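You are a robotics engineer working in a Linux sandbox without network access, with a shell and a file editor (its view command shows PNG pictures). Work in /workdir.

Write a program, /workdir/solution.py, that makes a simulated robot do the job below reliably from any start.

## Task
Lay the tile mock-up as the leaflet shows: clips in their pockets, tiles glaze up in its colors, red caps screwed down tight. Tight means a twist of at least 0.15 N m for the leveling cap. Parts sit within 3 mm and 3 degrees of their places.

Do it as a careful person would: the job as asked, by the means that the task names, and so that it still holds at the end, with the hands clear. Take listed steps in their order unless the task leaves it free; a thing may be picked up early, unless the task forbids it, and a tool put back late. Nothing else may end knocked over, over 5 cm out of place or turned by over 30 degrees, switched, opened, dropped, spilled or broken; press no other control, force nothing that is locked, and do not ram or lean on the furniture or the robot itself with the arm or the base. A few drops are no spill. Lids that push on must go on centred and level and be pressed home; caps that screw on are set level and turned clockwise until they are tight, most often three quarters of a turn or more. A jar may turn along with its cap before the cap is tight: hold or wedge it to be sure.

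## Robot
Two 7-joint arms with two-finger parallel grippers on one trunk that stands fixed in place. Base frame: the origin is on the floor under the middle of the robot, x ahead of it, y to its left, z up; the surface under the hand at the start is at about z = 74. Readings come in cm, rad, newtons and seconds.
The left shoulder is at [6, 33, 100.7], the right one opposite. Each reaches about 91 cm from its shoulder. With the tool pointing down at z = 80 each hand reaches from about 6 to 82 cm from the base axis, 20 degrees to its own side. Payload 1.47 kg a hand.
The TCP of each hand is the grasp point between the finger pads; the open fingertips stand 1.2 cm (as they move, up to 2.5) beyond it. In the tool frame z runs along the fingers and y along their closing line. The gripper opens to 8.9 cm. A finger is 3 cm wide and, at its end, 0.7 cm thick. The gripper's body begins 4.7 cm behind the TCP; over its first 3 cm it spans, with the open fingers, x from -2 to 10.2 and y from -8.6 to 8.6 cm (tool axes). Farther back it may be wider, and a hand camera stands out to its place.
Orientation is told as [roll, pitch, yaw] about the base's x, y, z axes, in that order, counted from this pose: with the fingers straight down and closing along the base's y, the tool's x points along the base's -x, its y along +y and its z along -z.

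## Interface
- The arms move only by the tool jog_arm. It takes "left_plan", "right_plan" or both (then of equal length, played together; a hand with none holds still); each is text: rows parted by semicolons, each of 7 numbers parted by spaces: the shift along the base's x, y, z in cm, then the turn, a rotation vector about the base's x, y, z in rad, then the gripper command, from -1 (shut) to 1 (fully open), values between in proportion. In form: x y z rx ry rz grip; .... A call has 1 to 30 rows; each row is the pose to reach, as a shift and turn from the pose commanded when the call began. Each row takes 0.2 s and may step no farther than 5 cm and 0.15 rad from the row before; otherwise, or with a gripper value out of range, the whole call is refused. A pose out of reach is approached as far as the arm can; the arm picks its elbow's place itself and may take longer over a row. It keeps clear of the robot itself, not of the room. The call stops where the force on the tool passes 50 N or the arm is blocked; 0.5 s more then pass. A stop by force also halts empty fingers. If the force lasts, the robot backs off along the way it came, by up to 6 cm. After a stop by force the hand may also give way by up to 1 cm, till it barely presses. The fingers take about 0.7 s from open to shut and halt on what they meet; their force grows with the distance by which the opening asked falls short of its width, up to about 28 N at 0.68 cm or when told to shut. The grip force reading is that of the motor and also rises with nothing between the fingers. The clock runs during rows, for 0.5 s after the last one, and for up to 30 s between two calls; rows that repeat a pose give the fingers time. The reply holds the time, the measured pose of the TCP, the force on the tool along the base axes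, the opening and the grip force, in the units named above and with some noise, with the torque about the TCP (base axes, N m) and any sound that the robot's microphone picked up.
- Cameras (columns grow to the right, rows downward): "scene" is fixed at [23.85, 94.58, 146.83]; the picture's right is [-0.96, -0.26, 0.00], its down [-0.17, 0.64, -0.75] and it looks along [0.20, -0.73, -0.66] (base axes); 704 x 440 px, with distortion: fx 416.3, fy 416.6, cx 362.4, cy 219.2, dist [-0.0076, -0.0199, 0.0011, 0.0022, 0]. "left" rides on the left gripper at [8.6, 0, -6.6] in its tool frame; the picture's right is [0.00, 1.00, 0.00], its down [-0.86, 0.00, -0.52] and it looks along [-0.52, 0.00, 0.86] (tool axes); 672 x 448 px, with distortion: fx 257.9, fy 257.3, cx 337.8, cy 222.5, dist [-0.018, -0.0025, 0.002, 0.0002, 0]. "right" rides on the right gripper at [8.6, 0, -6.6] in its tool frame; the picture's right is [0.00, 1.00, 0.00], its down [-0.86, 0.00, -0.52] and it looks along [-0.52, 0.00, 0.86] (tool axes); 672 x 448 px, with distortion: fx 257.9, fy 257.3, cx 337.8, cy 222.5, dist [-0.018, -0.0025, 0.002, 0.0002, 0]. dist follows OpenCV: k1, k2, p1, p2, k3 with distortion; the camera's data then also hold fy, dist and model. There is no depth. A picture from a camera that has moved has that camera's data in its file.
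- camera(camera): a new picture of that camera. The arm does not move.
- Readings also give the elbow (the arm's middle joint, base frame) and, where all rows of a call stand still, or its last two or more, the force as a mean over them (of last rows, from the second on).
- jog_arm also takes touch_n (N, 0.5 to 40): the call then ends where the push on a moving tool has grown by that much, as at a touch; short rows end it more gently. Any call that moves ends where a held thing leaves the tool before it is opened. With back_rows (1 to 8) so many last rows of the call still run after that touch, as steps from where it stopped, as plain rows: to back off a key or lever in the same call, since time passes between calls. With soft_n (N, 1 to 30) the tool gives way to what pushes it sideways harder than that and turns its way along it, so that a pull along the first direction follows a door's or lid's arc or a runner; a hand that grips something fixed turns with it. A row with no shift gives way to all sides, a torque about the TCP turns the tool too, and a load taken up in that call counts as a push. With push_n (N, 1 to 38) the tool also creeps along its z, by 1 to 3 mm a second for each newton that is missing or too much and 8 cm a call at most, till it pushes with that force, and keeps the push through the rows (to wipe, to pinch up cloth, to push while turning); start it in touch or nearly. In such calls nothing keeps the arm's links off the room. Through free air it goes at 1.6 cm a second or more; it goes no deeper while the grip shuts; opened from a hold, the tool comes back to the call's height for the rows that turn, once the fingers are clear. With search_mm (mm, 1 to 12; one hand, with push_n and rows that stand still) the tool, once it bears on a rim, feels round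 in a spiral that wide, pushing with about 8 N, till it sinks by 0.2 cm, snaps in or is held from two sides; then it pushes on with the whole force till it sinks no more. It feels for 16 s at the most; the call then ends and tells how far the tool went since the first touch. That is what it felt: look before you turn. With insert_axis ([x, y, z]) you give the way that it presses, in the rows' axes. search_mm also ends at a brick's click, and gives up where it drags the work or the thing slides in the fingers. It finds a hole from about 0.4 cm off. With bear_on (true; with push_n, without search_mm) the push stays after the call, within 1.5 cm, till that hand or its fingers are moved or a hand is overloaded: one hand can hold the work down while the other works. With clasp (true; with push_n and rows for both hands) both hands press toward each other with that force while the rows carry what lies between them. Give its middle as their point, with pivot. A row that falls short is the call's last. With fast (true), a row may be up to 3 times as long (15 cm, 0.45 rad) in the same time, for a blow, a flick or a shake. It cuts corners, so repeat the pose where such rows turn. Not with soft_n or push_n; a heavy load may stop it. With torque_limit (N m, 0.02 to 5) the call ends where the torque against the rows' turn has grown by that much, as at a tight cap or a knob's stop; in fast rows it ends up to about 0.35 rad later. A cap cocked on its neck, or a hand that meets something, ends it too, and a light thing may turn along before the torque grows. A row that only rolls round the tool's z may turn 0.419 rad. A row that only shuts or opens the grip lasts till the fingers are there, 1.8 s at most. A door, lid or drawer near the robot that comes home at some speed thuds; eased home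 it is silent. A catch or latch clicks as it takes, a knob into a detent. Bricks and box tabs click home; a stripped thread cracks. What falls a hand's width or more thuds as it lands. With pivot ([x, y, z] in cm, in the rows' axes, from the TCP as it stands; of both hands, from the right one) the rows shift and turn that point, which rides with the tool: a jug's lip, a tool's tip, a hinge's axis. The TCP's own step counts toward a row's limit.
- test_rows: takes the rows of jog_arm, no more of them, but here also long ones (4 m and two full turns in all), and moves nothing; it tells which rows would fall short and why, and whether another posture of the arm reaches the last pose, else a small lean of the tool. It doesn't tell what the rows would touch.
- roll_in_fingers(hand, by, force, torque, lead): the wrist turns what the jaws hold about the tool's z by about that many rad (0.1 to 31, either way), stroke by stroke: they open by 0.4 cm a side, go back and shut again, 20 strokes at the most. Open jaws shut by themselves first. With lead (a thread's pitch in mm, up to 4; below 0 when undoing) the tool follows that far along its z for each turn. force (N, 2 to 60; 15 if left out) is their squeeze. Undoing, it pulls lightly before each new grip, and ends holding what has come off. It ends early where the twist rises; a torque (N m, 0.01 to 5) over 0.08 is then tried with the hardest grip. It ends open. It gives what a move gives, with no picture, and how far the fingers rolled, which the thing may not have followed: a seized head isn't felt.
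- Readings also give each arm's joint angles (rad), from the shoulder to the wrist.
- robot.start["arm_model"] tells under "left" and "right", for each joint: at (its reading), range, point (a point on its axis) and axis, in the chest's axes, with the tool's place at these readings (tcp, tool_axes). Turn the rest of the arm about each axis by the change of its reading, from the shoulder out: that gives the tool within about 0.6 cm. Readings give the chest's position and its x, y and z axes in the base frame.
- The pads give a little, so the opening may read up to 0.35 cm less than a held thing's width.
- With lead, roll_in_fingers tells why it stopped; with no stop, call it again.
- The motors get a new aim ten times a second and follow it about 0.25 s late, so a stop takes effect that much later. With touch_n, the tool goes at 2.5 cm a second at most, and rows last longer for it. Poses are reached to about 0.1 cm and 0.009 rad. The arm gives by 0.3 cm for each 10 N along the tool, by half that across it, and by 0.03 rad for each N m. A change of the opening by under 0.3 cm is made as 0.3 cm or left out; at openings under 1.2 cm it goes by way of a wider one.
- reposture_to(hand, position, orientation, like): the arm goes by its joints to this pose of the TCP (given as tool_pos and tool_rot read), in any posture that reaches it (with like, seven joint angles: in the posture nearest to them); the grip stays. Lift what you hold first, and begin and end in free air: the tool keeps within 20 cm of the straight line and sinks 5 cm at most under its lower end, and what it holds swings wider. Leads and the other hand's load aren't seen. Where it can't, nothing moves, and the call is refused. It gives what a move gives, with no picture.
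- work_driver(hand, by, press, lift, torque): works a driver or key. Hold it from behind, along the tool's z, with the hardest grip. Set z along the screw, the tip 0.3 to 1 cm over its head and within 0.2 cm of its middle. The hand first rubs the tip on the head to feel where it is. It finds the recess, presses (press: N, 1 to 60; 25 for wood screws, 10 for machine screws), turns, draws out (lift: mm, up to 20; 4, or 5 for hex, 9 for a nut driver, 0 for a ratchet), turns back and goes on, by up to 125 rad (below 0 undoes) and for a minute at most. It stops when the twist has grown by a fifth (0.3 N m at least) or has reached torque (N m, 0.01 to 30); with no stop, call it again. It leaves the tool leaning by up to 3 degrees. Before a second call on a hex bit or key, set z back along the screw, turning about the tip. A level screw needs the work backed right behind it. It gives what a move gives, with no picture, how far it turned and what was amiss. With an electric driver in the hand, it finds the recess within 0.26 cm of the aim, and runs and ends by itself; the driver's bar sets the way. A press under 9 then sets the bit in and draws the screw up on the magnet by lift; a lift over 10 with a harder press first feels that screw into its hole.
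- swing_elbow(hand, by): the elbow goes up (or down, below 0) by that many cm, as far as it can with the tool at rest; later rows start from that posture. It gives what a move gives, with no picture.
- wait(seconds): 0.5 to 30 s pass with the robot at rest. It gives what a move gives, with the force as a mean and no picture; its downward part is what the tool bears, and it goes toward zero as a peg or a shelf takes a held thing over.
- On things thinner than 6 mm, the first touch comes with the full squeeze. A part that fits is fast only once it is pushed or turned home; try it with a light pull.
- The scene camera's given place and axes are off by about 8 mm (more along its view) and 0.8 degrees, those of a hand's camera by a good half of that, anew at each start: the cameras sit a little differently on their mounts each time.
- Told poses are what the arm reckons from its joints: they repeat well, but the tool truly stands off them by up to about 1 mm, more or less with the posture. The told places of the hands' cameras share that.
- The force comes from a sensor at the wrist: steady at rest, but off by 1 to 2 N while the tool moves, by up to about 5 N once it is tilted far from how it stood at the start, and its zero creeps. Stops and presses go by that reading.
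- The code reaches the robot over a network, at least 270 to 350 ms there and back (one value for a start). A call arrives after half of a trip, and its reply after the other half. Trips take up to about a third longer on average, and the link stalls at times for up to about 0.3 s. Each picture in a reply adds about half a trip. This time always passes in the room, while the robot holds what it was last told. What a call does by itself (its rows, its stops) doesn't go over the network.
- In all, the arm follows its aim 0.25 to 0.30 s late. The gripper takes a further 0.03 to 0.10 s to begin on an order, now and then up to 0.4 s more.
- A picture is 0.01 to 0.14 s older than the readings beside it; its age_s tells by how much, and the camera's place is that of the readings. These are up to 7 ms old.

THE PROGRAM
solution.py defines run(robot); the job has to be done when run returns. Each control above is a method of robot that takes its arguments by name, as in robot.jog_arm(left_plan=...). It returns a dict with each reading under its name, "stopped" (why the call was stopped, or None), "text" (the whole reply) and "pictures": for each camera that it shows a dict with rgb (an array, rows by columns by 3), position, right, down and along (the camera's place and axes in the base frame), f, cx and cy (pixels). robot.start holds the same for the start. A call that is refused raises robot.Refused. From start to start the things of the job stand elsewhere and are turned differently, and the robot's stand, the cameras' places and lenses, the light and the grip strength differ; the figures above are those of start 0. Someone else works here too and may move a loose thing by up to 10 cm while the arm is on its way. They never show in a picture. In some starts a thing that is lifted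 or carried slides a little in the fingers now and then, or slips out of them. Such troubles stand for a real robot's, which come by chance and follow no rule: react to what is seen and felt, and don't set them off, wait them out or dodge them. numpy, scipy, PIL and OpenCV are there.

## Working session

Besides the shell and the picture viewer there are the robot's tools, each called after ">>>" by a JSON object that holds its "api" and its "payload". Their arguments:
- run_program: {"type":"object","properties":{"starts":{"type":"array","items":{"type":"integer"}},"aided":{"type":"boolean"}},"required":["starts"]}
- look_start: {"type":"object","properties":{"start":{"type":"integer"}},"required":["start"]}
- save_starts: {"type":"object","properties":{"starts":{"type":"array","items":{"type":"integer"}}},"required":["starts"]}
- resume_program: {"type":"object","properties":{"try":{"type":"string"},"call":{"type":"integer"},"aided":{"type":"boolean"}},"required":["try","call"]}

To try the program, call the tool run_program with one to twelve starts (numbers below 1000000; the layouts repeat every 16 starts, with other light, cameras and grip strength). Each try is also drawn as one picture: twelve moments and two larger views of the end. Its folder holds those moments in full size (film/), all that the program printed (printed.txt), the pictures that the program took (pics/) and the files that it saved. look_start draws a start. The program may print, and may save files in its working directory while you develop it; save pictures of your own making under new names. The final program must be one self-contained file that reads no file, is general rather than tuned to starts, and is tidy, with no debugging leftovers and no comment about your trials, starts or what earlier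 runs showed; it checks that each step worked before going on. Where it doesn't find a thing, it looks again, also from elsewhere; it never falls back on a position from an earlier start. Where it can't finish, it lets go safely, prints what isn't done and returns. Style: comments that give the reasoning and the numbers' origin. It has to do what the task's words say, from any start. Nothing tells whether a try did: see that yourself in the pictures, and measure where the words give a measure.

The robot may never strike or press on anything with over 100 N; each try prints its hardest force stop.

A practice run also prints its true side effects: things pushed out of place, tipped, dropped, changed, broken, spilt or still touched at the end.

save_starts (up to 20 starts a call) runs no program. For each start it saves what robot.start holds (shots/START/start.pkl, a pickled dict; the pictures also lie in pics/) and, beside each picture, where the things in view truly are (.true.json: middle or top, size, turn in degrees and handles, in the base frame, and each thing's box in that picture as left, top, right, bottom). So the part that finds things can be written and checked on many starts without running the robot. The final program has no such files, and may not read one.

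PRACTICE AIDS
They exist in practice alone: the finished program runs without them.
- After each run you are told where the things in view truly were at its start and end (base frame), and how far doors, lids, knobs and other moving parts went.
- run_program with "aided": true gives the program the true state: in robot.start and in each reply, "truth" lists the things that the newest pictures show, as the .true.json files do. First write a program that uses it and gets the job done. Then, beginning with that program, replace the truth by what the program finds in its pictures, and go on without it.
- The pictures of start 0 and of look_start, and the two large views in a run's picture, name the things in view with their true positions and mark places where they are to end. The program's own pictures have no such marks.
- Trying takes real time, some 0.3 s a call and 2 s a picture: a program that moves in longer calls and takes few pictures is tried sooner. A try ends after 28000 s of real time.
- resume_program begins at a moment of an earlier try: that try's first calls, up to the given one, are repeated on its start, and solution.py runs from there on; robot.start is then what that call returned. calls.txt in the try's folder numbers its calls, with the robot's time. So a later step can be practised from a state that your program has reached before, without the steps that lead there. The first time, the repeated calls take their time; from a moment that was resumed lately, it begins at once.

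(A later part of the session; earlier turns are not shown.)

```bash
cd /workdir && wc -l src/*.py
```

```text
   199 src/a_head.py
   172 src/b_stray.py
   670 src/b_vision.py
   332 src/c_motion.py
   347 src/d_setup.py
    46 src/dev.py
   325 src/e_plan.py
   381 src/f_job.py
    13 src/x_drop.py
    22 src/x_e1.py
    46 src/x_e2.py
     9 src/x_e3.py
    17 src/x_e4.py
     4 src/x_e5.py
     7 src/x_exp.py
    63 src/x_job.py
     2 src/x_state.py
     8 src/x_survey.py
  2663 total
```

```bash
cd /workdir && cat src/a_head.py src/c_motion.py
```

```text
"""Lay the tile mock-up as its leaflet shows: clips, four rows of tiles, caps.

Lengths are in cm, angles in rad, forces in N, and places in the base frame unless said
otherwise. The file runs from the things' shapes over seeing and moving to the job itself.
"""
import math
from collections import namedtuple
from contextlib import contextmanager
from itertools import islice, product

import cv2
import numpy as np
from scipy.spatial.transform import Rotation

# --------------------------------------------------------------------------------------
# Geometry
# --------------------------------------------------------------------------------------

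UP = np.array([0.0, 0.0, 1.0])


def turn(vector):
    """Rotation matrix of a rotation vector."""
    return cv2.Rodrigues(np.asarray(vector, float))[0]


def turn_vector(matrix):
    return Rotation.from_matrix(matrix).as_rotvec()


def wrap(angle, period=2 * math.pi):
    return (angle + period / 2) % period - period / 2


def ramp(value, zero, one):
    """Rises from 0 at value == zero to 1 at value == one."""
    return np.clip((value - zero) / (one - zero), 0, 1)


def norm(vector):
    return np.linalg.norm(vector, axis=-1)


def unit(vector):
    return vector / norm(vector)


class Pose:
    """A frame: its axes (the columns of R) and its origin t."""

    def __init__(self, t=(0, 0, 0), R=np.eye(3)):
        self.t, self.R = np.array(t, float), R

    @staticmethod
    def level(x, y, z, yaw=0.0):
        return Pose((x, y, z), turn(yaw * UP))

    def __call__(self, points):
        return np.asarray(points) @ self.R.T + self.t

    def local(self, points):
        return (np.asarray(points) - self.t) @ self.R

    def __mul__(self, other):
        return Pose(self(other.t), self.R @ other.R)

    def inverse(self):
        return Pose(-self.t @ self.R, self.R.T)

    def shifted(self, shift):
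        return Pose(self.t + shift, self.R)

    def nudged(self, step):
        """Shifted by step[:3] and turned by step[3:], both in the frame's own axes."""
        return self * Pose(step[:3], turn(step[3:]))

    @property
    def yaw(self):
        """Read off the y axis, which stays level when a part or the tool leans."""
        return math.atan2(-self.R[0, 1], self.R[1, 1])

    @property
    def tilt(self):
        return math.acos(min(1.0, self.R[2, 2]))


def mean_pose(poses):
    return Pose(np.mean([pose.t for pose in poses], 0),
                Rotation.from_matrix([pose.R for pose in poses]).mean().as_matrix())


def box(half_x, half_y, bottom, top):
    return np.array(list(product((-half_x, half_x), (-half_y, half_y), (bottom, top))))


def circle(radius, z, count=24):
    angle = np.arange(count) * 2 * math.pi / count
    return np.c_[radius * np.cos(angle), radius * np.sin(angle), np.full(count, z)]


# --------------------------------------------------------------------------------------
# The things of the job. Their sizes were measured with the hand cameras and by touch.
# --------------------------------------------------------------------------------------

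TABLE_GUESS = 74.0                  # as the task tells it; the fingers then feel it out

# The board's frame lies on the floor of its cells, in the middle of the tile field, with
# x to the right and y away from the label.
BOARD_FLOOR = 1.4                   # floor over the table
BOARD_X, BOARD_FRONT, BOARD_BACK = 17.0, -13.7, 12.5
BOARD_SHAPE = np.array(list(product((-BOARD_X, BOARD_X), (BOARD_FRONT, BOARD_BACK), (-BOARD_FLOOR, 0))))
LABEL_X, LABEL_FRONT, LABEL_BACK = 7.5, -13.4, -11.8
RIB_HEIGHT, RIB_HALF = 0.4, 0.167   # ridges in the 0.5 cm joints, triangular in section
POCKET_HALF, POCKET_DEPTH = (1.55, 1.75), 0.4
POCKETS = ((-3.9, 5.5), (11.6, 5.5), (-11.6, -5.5), (3.9, -5.5))
RIBS = ([((-15.3, y), (15.3, y)) for y in (-5.5, 0.0, 5.5)]
        + [((x, y - 2.6), (x, y + 2.6)) for y in (8.25, -2.75) for x in (-7.75, 7.75)]
        + [((0.0, y - 2.6), (0.0, y + 2.6)) for y in (2.75, -8.25)])

# The leaflet's steps 3 to 6: one row each, from the back of the board to its label. The
# half tiles of a row come first, while the fingers still have room at their ends.
ROWS = ((("yellow", -11.625, 8.25), ("orange", 11.625, 8.25), ("white", 0.0, 8.25)),
        (("white", -7.75, 2.75), ("teal", 7.75, 2.75)),
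        (("orange", -11.625, -2.75), ("yellow", 11.625, -2.75), ("teal", 0.0, -2.75)),
        (("teal", -7.75, -8.25), ("white", 7.75, -8.25)))

# A part's frame lies in the middle of its underside, with x along a tile or a clip's stem.
TILE_HEIGHT, TILE_HALF_WIDTH = 1.0, 2.5
TILE_HALF_LENGTH = {"white": 7.5, "teal": 7.5, "orange": 3.625, "yellow": 3.625}
TILES = tuple(TILE_HALF_LENGTH)
GLAZE_INSET, GLAZE_DEPTH = 0.03, 0.13       # the colour ends on the tile's rounded edge
PLATE_HALF, PLATE_HEIGHT = (1.5, 1.7), 0.38
STEM_HALF, CLIP_HEIGHT = (0.65, 0.18), 3.9
CAP_FLANGE, CAP_BODY, CAP_BORE = 2.07, 1.45, 0.72       # radii
CAP_RIM, CAP_CONE, CAP_HEIGHT = 0.35, 0.75, 2.7         # heights
STOCK = {"clip": 4, "white": 3, "teal": 3, "orange": 2, "yellow": 2, "cap": 4}
NAMES = {kind: kind + " tile" if kind in TILES else kind for kind in STOCK}
# In so many turns about its z a part is the same; for the round cap 16 is choice enough.
SYMMETRY = {kind: 16 if kind == "cap" else 2 for kind in STOCK}

# Each shape is a list of convex pieces, given by their corners.
SHAPES = {kind: [box(half, TILE_HALF_WIDTH, 0, TILE_HEIGHT)]
          for kind, half in TILE_HALF_LENGTH.items()}
SHAPES["clip"] = [box(*PLATE_HALF, 0, PLATE_HEIGHT), box(*STEM_HALF, 0, CLIP_HEIGHT)]
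SHAPES["cap"] = [np.r_[circle(CAP_FLANGE, 0), circle(CAP_FLANGE, CAP_RIM),
                       circle(CAP_BODY, CAP_CONE)],
                 np.r_[circle(CAP_BODY, 0), circle(CAP_BODY, CAP_HEIGHT)]]

# The leaflet is an A3 sheet on a stand. Its frame lies on the table under the middle of
# its lower edge, with x pointing to the back.
SHEET_WIDTH, SHEET_HEIGHT, SHEET_LEAN = 42.0, 29.7, math.radians(30)
SHEET = Pose((0, 0, 0.4), turn((0, SHEET_LEAN, 0)))


class Part:
    def __init__(self, kind, pose, score=1.0, distance=0.0, stray=False):
        self.kind, self.pose = kind, pose
        self.score, self.distance = score, distance     # how well, from how far it was seen
        self.stray = stray          # it has fallen, and doesn't rest upright on the table

    def pieces(self):
        return [self.pose(piece) for piece in SHAPES[self.kind]]


# The parts in the leaflet's order, each with its pose in the board's frame.
CLIP_STEPS = [Part("clip", Pose((x, y, -POCKET_DEPTH))) for x, y in POCKETS]
TILE_STEPS = [Part(kind, Pose((x, y, 0))) for row in ROWS for kind, x, y in row]
CAP_STEPS = [Part("cap", Pose((x, y, TILE_HEIGHT))) for x, y in POCKETS]
STEPS = CLIP_STEPS + TILE_STEPS + CAP_STEPS


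def alike(pose, turns):
    return [pose * Pose.level(0, 0, 0, 2 * math.pi * k / turns) for k in range(turns)]


def apart(kind, a, b):
    """How far the corners of a part at one pose are from where they'd be at the other."""
    corners = np.outer((0, CAP_HEIGHT), UP) if kind == "cap" else SHAPES[kind][0]
    return min(norm(a(corners) - pose(corners)).max() for pose in alike(b, 2))


def finger_length(opening):
    """How far the fingertips stand beyond the TCP.

    The fingers swing on 5.5 cm links, which gives the 1.2 cm (open) to 2.5 cm of the data.
    """
    return 2.5 - 5.5 + math.sqrt(5.5 ** 2 - (opening / 2 - 0.9) ** 2)


def finger_pieces(opening):
    """The fingers, their links and the palm in the tool's frame, as its camera sees them."""
    tip, half = finger_length(opening), opening / 2
    pad = [(half, tip), (half + 0.8, tip), (half, tip - 4.2), (half + 1.5, tip - 4.2)]
    link = [(half, tip - 4.0), (half + 1.6, tip - 3.6), (half + 3.3, tip - 5.5),
            (half + 3.3, -6.0), (half - 1.0, -6.0)]
    return [np.array([(x, side * y, z) for y, z in outline for x in (-1.55, 1.55)])
            for outline in (pad, link) for side in (-1, 1)] + [box(3.8, 4.0, -5.2, -4.6)]


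# --------------------------------------------------------------------------------------
# Moving the arms
# --------------------------------------------------------------------------------------

DOWN = np.diag([-1.0, 1.0, -1.0])   # the tool's axes at roll = pitch = yaw = 0
FULL_OPENING = 8.9
# From the arm's model: the last joint lies 24.7 cm behind the TCP and 7.6 cm off the
# wrist's centre, and the forearm's own axis is cranked against the line from the elbow.
HAND_LENGTH, WRIST_OFFSET, UPPER_ARM, FOREARM, CRANK = 24.7, 7.6, 29.8, 35.1, 0.22
ARM_SPAN = UPPER_ARM + FOREARM - 1.6
MOST_TWIST = 2.45                   # the last joint ends at 3.05; the rest is the elbow's play
CARRY = 6.0                         # clears a cap on the board, which stands 5.1 cm high


# A way to hold a part: its pose in the tool's frame, its width between the fingers, how
# much worse that is than the best way, and in how many of the part's turns it will do.
Hold = namedtuple("Hold", "kind pose width cost turns")


class Setback(Exception):
    """A step didn't work; the caller looks again and tries anew."""


class GiveUp(Exception):
    """The job can't be finished."""


class Short(Setback):
    """The arm hasn't reached a pose."""


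class Astray(Setback):
    """A part isn't where it should be, and is to be looked for round a place."""

    def __init__(self, kind, place, what):
        super().__init__(f"a {NAMES[kind]} {what}")
        self.kind, self.place = kind, place


def tool_pose(position, yaw, lean=0.0):
    """The tool pointing down, then leant about its closing line so that its camera rises."""
    return Pose(position, turn(yaw * UP) @ turn((0, lean, 0)) @ DOWN)


def lean_of(tool):
    return math.asin(np.clip(tool.R[2, 0], -1, 1))


def beyond_corner(a, b):
    """The signed distance from a corner's solid, given those from its two faces."""
    return np.hypot(np.maximum(a, 0), np.maximum(b, 0)) + np.minimum(np.maximum(a, b), 0)


class Obstacle:
    """A box on a pose, or with a radius an upright cylinder."""

    def __init__(self, pose, half_x, half_y, height, radius=0.0):
        self.pose, self.radius = pose * Pose((0, 0, height / 2)), radius
        self.half = np.array([half_x, half_y, height / 2])

    def distance(self, points):
        """Below 0 inside."""
        x, y, z = np.moveaxis(np.abs(self.pose.local(points)) - self.half, -1, 0)
        return beyond_corner(beyond_corner(x, y) - self.radius, z)


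def part_obstacles(part):
    if part.kind == "clip":
        return [Obstacle(part.pose, *PLATE_HALF, PLATE_HEIGHT),
                Obstacle(part.pose, *STEM_HALF, CLIP_HEIGHT)]
    if part.kind == "cap":
        return [Obstacle(part.pose, 0, 0, 0.5, CAP_FLANGE),
                Obstacle(part.pose, 0, 0, CAP_HEIGHT, CAP_BODY)]
    return [Obstacle(part.pose, TILE_HALF_LENGTH[part.kind], TILE_HALF_WIDTH, TILE_HEIGHT)]


def leaflet_obstacle(pose):
    """A block behind the sheet, thick enough to take in the stand."""
    return Obstacle(pose * SHEET * Pose((9, 0, -1)), 9, SHEET_WIDTH / 2, SHEET_HEIGHT + 1)


def clearance(spheres, obstacles):
    """The least gap between spheres (rows of x, y, z, radius) and obstacles."""
    return min((float((obstacle.distance(spheres[..., :3]) - spheres[..., 3]).min())
                for obstacle in obstacles), default=math.inf)


def finger_spheres(tool, opening):
    """Points round the fingers' square ends, and spheres up their length."""
    tip = finger_length(opening)
    spheres = np.array([(x * (1.5 - radius), side * (opening / 2 + out), tip - back, radius)
                        for back, out, radius in ((0, 0, 0), (0, 0.75, 0), (0.9, 0.4, 0.4),
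                                                  (1.7, 0.5, 0.5), (2.5, 0.6, 0.6), (3.4, 0.7, 0.7))
                        for x in (-1, -0.5, 0, 0.5, 1) for side in (-1, 1)])
    return carried(tool, spheres)


def part_spheres(part):
    """Points all over a part's surface, about 1.3 cm apart at the most."""
    points = []
    for piece in SHAPES[part.kind]:
        low, high = piece.min(0), piece.max(0)
        grid = product(*(np.linspace(a, b, 2 + int((b - a) / 1.3)) for a, b in zip(low, high)))
        points += list(piece if part.kind == "cap" else grid)
    return np.c_[part.pose(points), np.zeros(len(points))]


def carried(pose, spheres):
    return np.c_[pose(spheres[:, :3]), spheres[:, 3]]


class Arm:
    def __init__(self, robot, side):
        self.robot, self.side = robot, side
        self.sign = 1 if side == "left" else -1
        chest = Pose(robot.start["chest position"], np.array(robot.start["chest axes"], float).T)
        self.shoulder = chest(robot.start["arm_model"][side]["point"][1])
        self.camera = Camera()
        self.camera_offsets = []        # the camera's told pose on the tool, for each picture
        self.read(robot.start)
        self.aim = self.pose            # the commanded pose, from which rows are counted
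        self.asked_opening = self.opening
        self.load = None                # the Hold on what the fingers carry
        self.load_bias = Pose()         # by how much the camera misjudges the load's pose

    def read(self, reply):
        self.reply = reply
        angles = Rotation.from_euler("xyz", reply[self.side + "_tool_rot"])
        self.pose = Pose(reply[self.side + "_tool_pos"], angles.as_matrix() @ DOWN)
        self.opening = reply[self.side + "_width"]
        self.force = np.array(reply[self.side + "_force"])
        return reply

    def view(self, reply=None):
        picture = (reply or self.robot.camera(camera=self.side))["pictures"][self.side]
        # The tool's reading comes in steps of up to 1 mm and the camera's doesn't, so the
        # tool's pose is taken from the camera's, by the mean of their offsets.
        told = told_pose(picture)
        self.camera_offsets.append(self.pose.inverse() * told)
        self.pose = told * mean_pose(self.camera_offsets).inverse()
        load = Part(self.load.kind, self.pose * self.load.pose).pieces() if self.load else ()
        return View(picture, self.camera, self.pose, self.opening, load)

    # ---- what the arm can do ----

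    def bearing(self, position):
        return math.atan2(position[1] - self.shoulder[1], position[0] - self.shoulder[0])

    def twist(self, tool):
        """The tool's yaw from where its camera faces away from the shoulder.

        That is the middle of the last joint's range.
        """
        return wrap(tool.yaw - self.bearing(tool.t) - math.pi)

    def twisted(self, position, twist, lean=0.0):
        return tool_pose(position, self.bearing(position) + math.pi + twist, lean)

    def wrist(self, tool):
        """The last joint, the wrist's centre and the forearm's direction, with the elbow up."""
        joint = tool((0, 0, -HAND_LENGTH))
        forearm = joint - self.shoulder
        for _ in range(3):      # the wrist's offset lies in one plane with forearm and tool
            centre = joint - WRIST_OFFSET * unit(tool.R @ (forearm @ tool.R * (1, 1, 0)))
            span, line = norm(centre - self.shoulder), unit(centre - self.shoulder)
            cosine = (span ** 2 + FOREARM ** 2 - UPPER_ARM ** 2) / (2 * span * FOREARM)
            dip = math.acos(min(1.0, cosine)) + CRANK
            forearm = line * math.cos(dip) + unit(line * line[2] - UP) * math.sin(dip)
        return joint, centre, forearm

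    def spare_reach(self, tool):
        """How many cm the arm has to spare at a pose; below 0 where it can't take it."""
        _, centre, forearm = self.wrist(tool)
        x, y, _ = forearm @ tool.R
        span, twist = norm(centre - self.shoulder), self.twist(tool)
        # Nearer than 17 cm the arm is folded up, and a wrist that gets straight flips over.
        last_joint = twist + wrap(math.atan2(y, x) - twist)
        if (max(abs(last_joint), abs(twist)) > MOST_TWIST or span < 17
                or math.hypot(x, y) < 0.15 or abs(last_joint - twist) > 1.3):
            return -math.inf
        return ARM_SPAN - span

    def strain(self):
        """How far the arm has drifted from its elbow-up posture: 1 at the joints' ends."""
        joints = self.reply[self.side + "_joint angles"]
        return max(abs(joints[0]), abs(joints[2]), abs(joints[4])) / 3.05

    def spheres(self, tool, opening):
        """The hand above the fingers, its camera, the wrist and the forearm as spheres."""
        tip, half = finger_length(opening), opening / 2
        hand = np.array([(0, half + 1.4, tip - 5.6, 1.8), (0, -half - 1.4, tip - 5.6, 1.8),
                         (0, half + 1.5, -7.5, 2.7), (0, -half - 1.5, -7.5, 2.7),
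                         (8.6, 0, -6.9, 2.5), (6, 0, -10.5, 2.5), (-4.5, 0, -13, 3.0),
                         (0, 0, -10, 5.2), (0, 0, -15, 5.2), (0, 0, -20, 5.2)])
        joint, centre, _ = self.wrist(tool)
        back = unit(self.shoulder - centre)
        arm = np.array([joint, centre, centre + 9 * back, centre + 18 * back])
        return np.r_[carried(tool, hand), np.c_[arm, [6.5] * 4]]

    # ---- moves ----

    def call(self, control, **arguments):
        try:
            return self.read(control(**arguments))
        except self.robot.Refused as refusal:
            raise Setback(f"refused: {refusal}") from refusal

    def play(self, poses, openings, **options):
        """Runs rows through the poses. Returns the reply."""
        rows = []
        for pose, opening in zip(poses, openings):
            grip = np.clip(2 * opening / FULL_OPENING - 1, -1, 1)
            row = (*(pose.t - self.aim.t), *turn_vector(pose.R @ self.aim.R.T), grip)
            rows.append(" ".join(f"{value:.4f}" for value in row))
        reply = self.call(self.robot.jog_arm, **{self.side + "_plan": ";".join(rows)}, **options)
        self.asked_opening = openings[-1]
        # Where a call ends early or falls short, the robot counts on from where it is.
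        arrived = not reply["stopped"] and self.is_at(poses[-1]) and "push_n" not in options
        self.aim = poses[-1] if arrived else self.pose
        return reply

    def is_at(self, pose):
        """Within about twice what the joints' steps leave over."""
        return (norm(pose.t - self.pose.t) < 0.25
                and norm(turn_vector(pose.R @ self.pose.R.T)) < 0.018)

    def line(self, goal, step, start=None):
        """Poses from the aim to the goal, each within a row's limits of the one before."""
        start = start or self.aim
        shift, rotation = goal.t - start.t, turn_vector(goal.R @ start.R.T)
        count = max(1, math.ceil(norm(shift) / step), math.ceil(norm(rotation) / 0.146))
        return [Pose(start.t + shift * k, turn(rotation * k) @ start.R)
                for k in np.arange(1, count + 1) / count]

    def follow(self, poses, opening=None, exact=True):
        """Moves through free air."""
        opening = self.asked_opening if opening is None else opening
        ahead = list(poses)
        while ahead:
            # 20 rows keep a call's turn under half a turn, where a rotation vector wraps.
            rows = [row for start, goal in zip([self.aim] + ahead, ahead)
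                    for row in self.line(goal, 4.5, start)]
            rows, ahead = rows[:20], rows[20:]
            stopped = self.play(rows, [opening] * len(rows))["stopped"]
            self.check_load()
            if stopped:
                raise Setback(f"{self.side} arm stopped: {stopped}")
        if exact and not self.is_at(poses[-1]):
            rows = self.line(poses[-1], 3)[:20]
            self.play(rows, [opening] * len(rows))
            self.check_load()
            if not self.is_at(poses[-1]):
                raise Short(f"{self.side} arm falls short of {poses[-1].t.round(1)}")

    def move(self, goal, opening=None, step=3.0):
        self.follow(self.line(goal, step), opening)

    def feel(self, goal, step=0.5, expected=0.0):
        """Moves slowly toward the goal. Returns whether it was stopped by a touch.

        The force reading is off by up to 2 N on the move, so a touch is 5 N, and counts only
        if it comes twice at one place or within the expected distance of the goal.
        """
        stop = None
        for _ in range(5):
            rows = self.line(goal, max(step, norm(goal.t - self.aim.t) / 29))[:30]
            stopped = self.play(rows, [self.asked_opening] * len(rows), touch_n=5)["stopped"]
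            self.check_load()
            if not stopped:
                return False
            if norm(self.pose.t - goal.t) < expected or (
                    stop is not None and norm(self.pose.t - stop) < 0.15):
                break
            stop = self.pose.t
        return True

    def check_load(self):
        """The pads give by up to 0.35 cm, but empty fingers shut all the way."""
        if self.load is not None and (self.opening < max(0.15, self.load.width - 0.6)
                                      or "left the tool" in str(self.reply["stopped"])):
            kind, self.load = self.load.kind, None
            raise Astray(kind, self.pose.t, "slipped out of the fingers")

    def reposture(self, tool):
        """Goes to a pose near the shoulder by the joints, ending with the elbow up."""
        like = [-self.sign * self.bearing(tool.t), -0.56, 0, 2.5, 0, 1.2, self.sign * self.twist(tool)]
        self.call(self.robot.reposture_to, hand=self.side, position=tool.t.tolist(), like=like,
                  orientation=Rotation.from_matrix(tool.R @ DOWN).as_euler("xyz").tolist())
        self.aim = tool if self.is_at(tool) else self.pose
        self.check_load()

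    def set_opening(self, opening):
        self.play([self.aim], [opening])

    def route(self, goal, obstacles, opening):
        """Rows to the goal that keep the hand, and what it holds, off the obstacles.

        The twist runs evenly, so the last joint stays in its range. Where the straight
        way is barred, the hand draws back toward the robot.
        """
        joint = self.sign * self.reply[self.side + "_joint angles"][6]
        start = np.r_[self.aim.t, joint + wrap(self.twist(self.aim) - joint), lean_of(self.aim)]
        end = np.r_[goal.t, self.twist(goal), lean_of(goal)]

        def gap(tool):
            spheres = [self.spheres(tool, opening), finger_spheres(tool, opening)]
            if self.load is not None:
                spheres.append(part_spheres(Part(self.load.kind, tool * self.load.pose)))
            return clearance(np.vstack(spheres), obstacles)

        least = min(1.5, gap(self.aim) - 0.2, gap(goal) - 0.2)
        for back in (None, 0, 5, 10, 15, 20, 28):
            stops = [start, end]
            if back is not None:
                x = min(start[0], end[0]) - back
                stops[1:1] = [np.r_[x, start[1:]], np.r_[x, end[1:]]]
            poses = []
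            for a, b in zip(stops, stops[1:]):
                swing = abs(b[3] - a[3] + self.bearing(b) - self.bearing(a))
                count = max(1, math.ceil(norm(b[:3] - a[:3]) / 4),
                            math.ceil(math.hypot(swing, b[4] - a[4]) / 0.14))
                while True:     # the bearing runs unevenly along a line near the shoulder
                    leg = [self.twisted(s[:3], *s[3:]) for s in np.linspace(a, b, count + 1)]
                    if all(norm(turn_vector(p.R @ q.R.T)) < 0.145 for p, q in zip(leg, leg[1:])):
                        break
                    count += 1
                poses += leg[1:]
            if min(map(gap, poses)) > least:
                return poses[:-1] + [goal]
        raise Setback(f"no clear way for the {self.side} arm")
```

```bash
cd /workdir && cat src/d_setup.py
```

```text
# --------------------------------------------------------------------------------------
# Knowing where things are
# --------------------------------------------------------------------------------------

BOARD_SPREAD = (0.3, 0.3, 0.04, 0, 0, 0.01)     # the arm's own error is about 1 mm at the most


class Bench:
    """The two arms and what is known of the things on the table."""

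    def __init__(self, robot):
        self.robot = robot
        self.arms = [Arm(robot, side) for side in ("left", "right")]
        self.scene = Camera()
        self.first_views = [arm.view(robot.start) for arm in self.arms]
        self.board = self.leaflet = None
        self.loose = []             # parts on the table
        self.laid = []              # parts in their places, with poses in the board's frame
        self.table_top = []         # points that are known to lie on the table

    @property
    def table(self):
        return TABLE_GUESS if self.board is None else self.board.t[2] - BOARD_FLOOR

    def laid_parts(self):
        return [Part(part.kind, self.board * part.pose) for part in self.laid]

    @contextmanager
    def without(self, part):
        """For planning as if a loose part were gone."""
        loose = self.loose
        self.loose = [other for other in loose if other is not part]
        yield
        self.loose = loose

    def tall_obstacles(self):
        return [] if self.leaflet is None else [leaflet_obstacle(self.leaflet)]

    def board_obstacle(self):
        foot = self.board * Pose((0, (BOARD_FRONT + BOARD_BACK) / 2, -BOARD_FLOOR))
        return Obstacle(foot, BOARD_X, (BOARD_BACK - BOARD_FRONT) / 2, BOARD_FLOOR + RIB_HEIGHT)

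    def low_obstacles(self, but=None):
        parts = [part for part in self.loose if part is not but] + self.laid_parts()
        return [obstacle for part in parts for obstacle in part_obstacles(part)]

    # ---- going places ----

    def park(self, arm):
        """Beside its shoulder's line, high up, where the other hand never needs to be."""
        place = np.r_[arm.shoulder[:2] + (30, 9 * arm.sign), self.table + 24]
        goal = arm.twisted(place, np.clip(arm.twist(arm.aim), -1, 1))
        try:
            if norm(arm.aim.t - place) > 1:
                self.rise(arm)
                arm.follow(arm.route(goal, self.tall_obstacles(), arm.asked_opening))
        except Short:
            if norm(arm.pose.t - place) > 12:
                arm.follow(arm.line(Pose(place, arm.pose.R), 4), exact=False)
        if norm(arm.aim.t - place) > 1 or arm.strain() > 0.25:
            arm.reposture(goal)

    def rise(self, arm):
        goal = self.above(arm.aim, arm.opening, arm.load)
        if goal.t[2] > arm.aim.t[2] + 0.5:
            arm.move(goal)

    def above(self, tool, opening, load=None):
        """Straight over a pose, where fingers and load pass over all but the leaflet."""
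        lowest = finger_spheres(tool, opening)[:, 2].min()
        if load is not None:
            lowest = min(lowest, part_spheres(Part(load.kind, tool * load.pose))[:, 2].min())
        tops = [piece[:, 2].max() + 0.9 for part in self.loose if part.stray for piece in part.pieces()]
        return tool.shifted(max(0.0, max([self.table + CARRY, *tops]) - lowest) * UP)

    def travel(self, arm, goal, opening=None):
        for other in self.arms:
            if other is not arm or arm.strain() > 0.7:
                self.park(other)
        self.rise(arm)
        widest = arm.opening if opening is None else max(arm.opening, opening)
        arm.follow(arm.route(goal, self.tall_obstacles(), widest), opening)

    def can_hover(self, arm, tool, opening=FULL_OPENING, margin=1.0):
        return (arm.spare_reach(tool) > 0
                and clearance(arm.spheres(tool, opening), self.tall_obstacles()) > margin)

    def look_from(self, arm, position, twist, lean):
        """A view from there, or from a more homely pose if reach or the leaflet ask for it."""
        home = np.r_[arm.shoulder[:2] + 32 * unit((position - arm.shoulder)[:2]), position[2]]
        for k in np.linspace(0, 1, 25):
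            tool = arm.twisted(position + k * (home - position), twist, lean * (1 - k * k))
            if self.can_hover(arm, tool, margin=3):
                self.travel(arm, tool, None if arm.load else FULL_OPENING)
                return arm.view()
        raise Setback(f"the {arm.side} hand finds no place to look from")

    def look_round(self, place):
        """Views of a place from three sides, by the arm that is nearer to it."""
        arm = min(self.arms, key=lambda arm: norm(place - arm.shoulder) + 99 * bool(arm.load))
        way = 1 if arm.twist(arm.aim) < 0 else -1
        far = float(ramp(norm((place - arm.shoulder)[:2]), 60, 80))
        position = np.r_[place[:2], self.table + 13]
        return [self.look_from(arm, position, way * twist, lean)
                for twist, lean in ((-1.8, 0.1), (0.0, 0.1 + 0.5 * far), (1.8, 0.1))]

    def lookouts(self):
        """Poses to search the table from, as (arm, position, twist, lean), the best first.

        A lean of 0.55 turns the camera straight down.
        """
        for radius, bearing, height, twist, lean in (
                (45, 0.0, 28, 0.0, 0.65), (33, 0.0, 22, 0.0, 0.2), (45, -0.2, 26, 2.2, 0.0),
                (64, 0.0, 20, 0.0, 0.55), (50, 0.35, 22, -0.8, 0.45), (52, -0.55, 22, 0.8, 0.45),
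                (32, -0.8, 20, -1.2, 0.45), (66, -0.35, 18, -0.7, 0.55), (35, 0.5, 20, 1.0, 0.45)):
            for arm in self.arms:
                angle = arm.sign * bearing
                place = arm.shoulder[:2] + radius * np.array([math.cos(angle), math.sin(angle)])
                yield arm, np.r_[place, self.table + height], -arm.sign * twist, lean

    # ---- the board and the leaflet ----

    def spot_board(self, view):
        """Searches one view for the board, and takes its pose if the edges bear it out."""
        floor = self.table + BOARD_FLOOR
        _, pose = search_board(view, floor, self.laid)
        if pose is None:
            return False
        spread = (1, 1, 0.04, 0, 0, 0.03) if view.camera.calibrated else (1, 1, 1, 0.02, 0.02, 0.03)
        fit = fit_board(view, pose, spread, self.laid, reaches=(8, 4, 3, 2))
        # A false match, or the board turned about, bears out 15 % to 70 % of the edges.
        if fit.share < 0.75 or fit.count < 60:
            return False
        self.board = Pose.level(*fit.pose.t[:2], floor, fit.pose.yaw)
        return True

    def find_board(self, views=()):
        if any(map(self.spot_board, views)):
            return
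        if self.board is not None:
            for arm, twist in product(self.arms, (0.0, 1.5)):
                position = np.r_[self.board.t[:2], self.table + 24]
                if self.spot_board(self.look_from(arm, position, twist, 0.5)):
                    return
        if not any(self.spot_board(self.look_from(*lookout)) for lookout in self.lookouts()):
            raise Setback("the board isn't to be seen")

    def refit_board(self, view):
        """The board's pose as this view has it, which takes up the arm's own error there.

        None if the board isn't where it was.
        """
        fit = fit_board(view, self.board, BOARD_SPREAD, self.laid)
        # In its place the board bears out 70 % or more of its edges, once moved under 50 %.
        if fit.share < 0.58 or fit.count < 15:
            return None
        self.board = Pose.level(*fit.pose.t[:2], self.board.t[2], fit.pose.yaw)
        return fit.pose

    def find_leaflet(self, views):
        """Takes the best match among the views; a true one scores 0.45 to 0.9."""
        score, pose = max((search_leaflet([view], self.table) for view in views),
                          key=lambda found: found[0])
        if score > 0.4:
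            self.leaflet = pose
        return score > 0.4

    def calibrate_hand(self, arm):
        """Looks at the board from all round and feels its floor, to learn the camera's mount."""
        views = []
        way = 1 if arm.twist(arm.aim) < 0 else -1
        for twist, lean, height, shift in ((-1.9, 0.1, 17, (-4, 4)), (-0.9, 0.4, 14, (-7, 9)),
                                           (0.3, 0.3, 17, (-1, 2)), (1.3, 0.35, 13, (-6, 3))):
            position = np.r_[self.board.t[:2] + np.multiply(shift, (1, arm.sign)),
                             self.table + height]
            views.append(self.look_from(arm, position, way * twist, lean))
        board = calibrate(views, self.board, 1.0)
        if board is None:
            self.find_board(views[::-1])
            return False
        self.board = board
        # The shut fingers are 3 by 1.4 cm and fit into any cell.
        spot = min((board((x, y, 0)) for row in ROWS for _, x, y in row if abs(x) < 10),
                   key=lambda point: norm(point - arm.shoulder))
        tool = min((tool_pose(spot + finger_length(0) * UP, board.yaw + k * math.pi)
                    for k in (0, 1)), key=lambda pose: abs(arm.twist(pose)))
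        self.travel(arm, tool.shifted(CARRY * UP), 0.0)
        touched = arm.feel(tool.shifted(-0.6 * UP), 0.25)
        floor = arm.pose.t[2] - finger_length(0)
        self.rise(arm)
        # Had the board been moved meanwhile, the fingers might have met a rib.
        view = arm.view()
        fit = fit_board(view, board, (0.3, 0.3, 0.3, 0, 0, 0.01))
        if not touched or fit.share < 0.7 or norm((fit.pose.t - board.t)[:2]) > 0.6:
            self.find_board([view])
            return False
        board = calibrate(views, Pose.level(*board.t[:2], floor, board.yaw), 0.02)
        if board is None:
            return False
        self.board = board
        arm.camera.wood = np.median([wood_tint(view, board) for view in views], 0)
        return True

    def study_leaflet(self):
        """Looks at the whole sheet with a calibrated camera. Returns that view."""
        x, y, _ = (self.leaflet or self.board.shifted((20, 0, 0))).t
        for (back, height, lean), arm in product(
                ((18, 34, 0.9), (18, 36, 0.8), (24, 36, 0.8), (30, 36, 0.7)), self.arms):
            tool = tool_pose((x - back, y, self.table + height), math.pi, lean)
            if self.can_hover(arm, tool, margin=3):
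                self.travel(arm, tool, FULL_OPENING)
                view = arm.view()
                if self.find_leaflet([view]):
                    return view
        raise Setback("the leaflet isn't to be seen")

    # ---- the loose parts ----

    def note(self, view):
        """Brings the loose parts up to date with a view. Returns those that it shows."""
        strays = [part for part in self.loose if part.stray]
        hidden = [piece for part in self.laid_parts() + strays for piece in part.pieces()]
        search = Search(view, self.board, self.table, hidden + leaflet_pieces(self.leaflet))
        self.loose = [part for part in self.loose if part.stray or not search.is_gone(part)]
        shown = [part for part in search.parts([part for part in self.loose if not part.stray])
                 if self.board_obstacle().distance(part.pose.t) > 0.5
                 and not any(overlap(stray, part) for stray in strays)]
        for part in shown:
            rivals = [old for old in self.loose if overlap(old, part)]
            # A fit is the surer the nearer it was seen; a part may also have been moved.
            if part.score > 0.8 and part.distance < 45 or all(
                    part.score - part.distance / 100 > old.score - old.distance / 100 - 0.1
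                    or part.kind == old.kind and part.distance < 22 for old in rivals):
                self.loose = [old for old in self.loose if old not in rivals] + [part]
            if part.score > 0.8 and part.kind != "clip":    # a clip may be a false find
                self.table_top += list(part.pieces()[0][:, :2])
        return [part for part in shown if part in self.loose]

    def missing(self, least_score=0.7):
        """The kinds of which fewer parts are known than the leaflet lists."""
        known = [part.kind for part in self.laid + self.loose if part.score > least_score]
        return [kind for kind, count in STOCK.items() if known.count(kind) < count]

    def survey(self, kinds=STOCK):
        """Searches the table from one lookout after another, till these kinds are all found."""
        for lookout in self.lookouts():
            if not set(kinds) & set(self.missing()):
                return
            self.note(self.look_from(*lookout))

    # ---- checking, and finding what has gone astray ----

    def looks_at_board(self, views):
        """The views that show the board in its place, rid of the arm's own error."""
        boards = {view: board for view in views if (board := self.refit_board(view))}
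        for view, board in boards.items():
            view.correct(self.board * board.inverse())
        return list(boards)

    def is_in_place(self, step, looks):
        """Whether the looks show a step's part in its place; None if they don't show that."""
        part = Part(step.kind, self.board * step.pose)
        top = part.pose.t[2] + {"clip": PLATE_HEIGHT, "cap": CAP_HEIGHT}.get(step.kind, TILE_HEIGHT)
        higher = [piece for other in self.laid_parts() + self.loose for piece in other.pieces()
                  if piece[:, 2].max() > top + 0.3]
        sights = [(view, view.clear(higher)) for view in looks
                  if norm(part.pose.t - view.pose.t) < 34]
        fit = sights and fit_part(sights, part, (0.3, 0.3, 0.3, 0.1, 0.1, 0.1))
        if not fit or fit.in_view < 16:
            return None
        # In its place a part measures up to 2 mm off; up on a rib, 4.5 mm or more.
        return fit.share > 0.6 and apart(step.kind, fit.pose, part.pose) < 0.3

    def review(self, looks):
        """Strikes off the laid parts that have left their places. Pinned ones can't have."""
        for step in self.laid[:]:
            pinned = any(other.pose.t[2] > step.pose.t[2] and overlap(step, other)
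                         for other in self.laid)
            if not pinned and self.is_in_place(step, looks) is False:
                self.laid.remove(step)

    def hunt(self, kind, place, views):
        """Searches the views for a part of a kind that isn't known yet, however it lies."""
        part = Hunt(kind, place, views, self.board, self.loose + self.laid_parts(),
                    leaflet_pieces(self.leaflet)).part()
        if part is None:
            return False
        lowest, highest = np.percentile(part.pose(SHAPES[kind][0] * (1, 1, 0))[:, 2], (0, 100))
        if self.table - 0.35 < lowest and highest < self.table + 0.35:
            level = Pose.level(*part.pose.t[:2], self.table, part.pose.yaw)
            self.loose = [other for other in self.loose if other.stray or not overlap(other, part)]
            self.loose.append(Part(kind, level, max(part.score, 0.75), 20))
        else:
            self.loose.append(Part(kind, part.pose, max(part.score, 0.75), 20, stray=True))
        return True

    def look_over(self, place, step=None, kind=None):
        """Brings all round a place up to date, where a part of a kind may have fallen.

        It may have fallen right into the place of the step at hand.
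        """
        views = self.look_round(place)
        looks = self.looks_at_board(views)
        if not looks and self.board_obstacle().distance(place) < 8:
            self.find_board(views)
            looks = self.looks_at_board(views)
        self.loose = [part for part in self.loose
                      if not part.stray or norm((part.pose.t - place)[:2]) > 13]
        if step and kind == step.kind != "cap" and self.is_in_place(step, looks):
            self.laid.append(step)
        elif kind:
            self.hunt(kind, place, views)
        for view in views:
            self.note(view)
        # A stray hides edges of the parts that it lies on.
        if not any(part.stray for part in self.loose):
            self.review(looks)
        for other in STOCK:
            while other in self.missing() and self.hunt(other, place, views):
                pass

    def search(self, step):
        """Searches the whole table for a step's part, at last also for one that has fallen."""
        self.survey([step.kind])
        low, high = np.min(self.table_top, 0), np.max(self.table_top, 0)
        for x, y in product(*(np.linspace(a + 6, b - 6, 1 + math.ceil((b - a - 12) / 24))
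                              for a, b in zip(low, high))):
            if any(part.kind == step.kind for part in self.loose):
                return
            self.look_over(np.array([x, y, self.table]), kind=step.kind)

    def set_up(self):
        if self.board is None:
            start = self.robot.start
            views = [*self.first_views, View(start["pictures"]["scene"], self.scene)]
            self.find_leaflet(views)
            self.find_board(views)
        for arm in self.arms:
            if arm.strain() > 0.25:
                self.park(arm)
            if arm.camera.wood is None and not any(self.calibrate_hand(arm) for _ in range(3)):
                raise Setback(f"the {arm.side} camera can't be calibrated")
        self.study_leaflet()
        self.table_top += list(self.board(box(BOARD_X, BOARD_BACK, 0, 0))[:, :2])
        self.survey()
```

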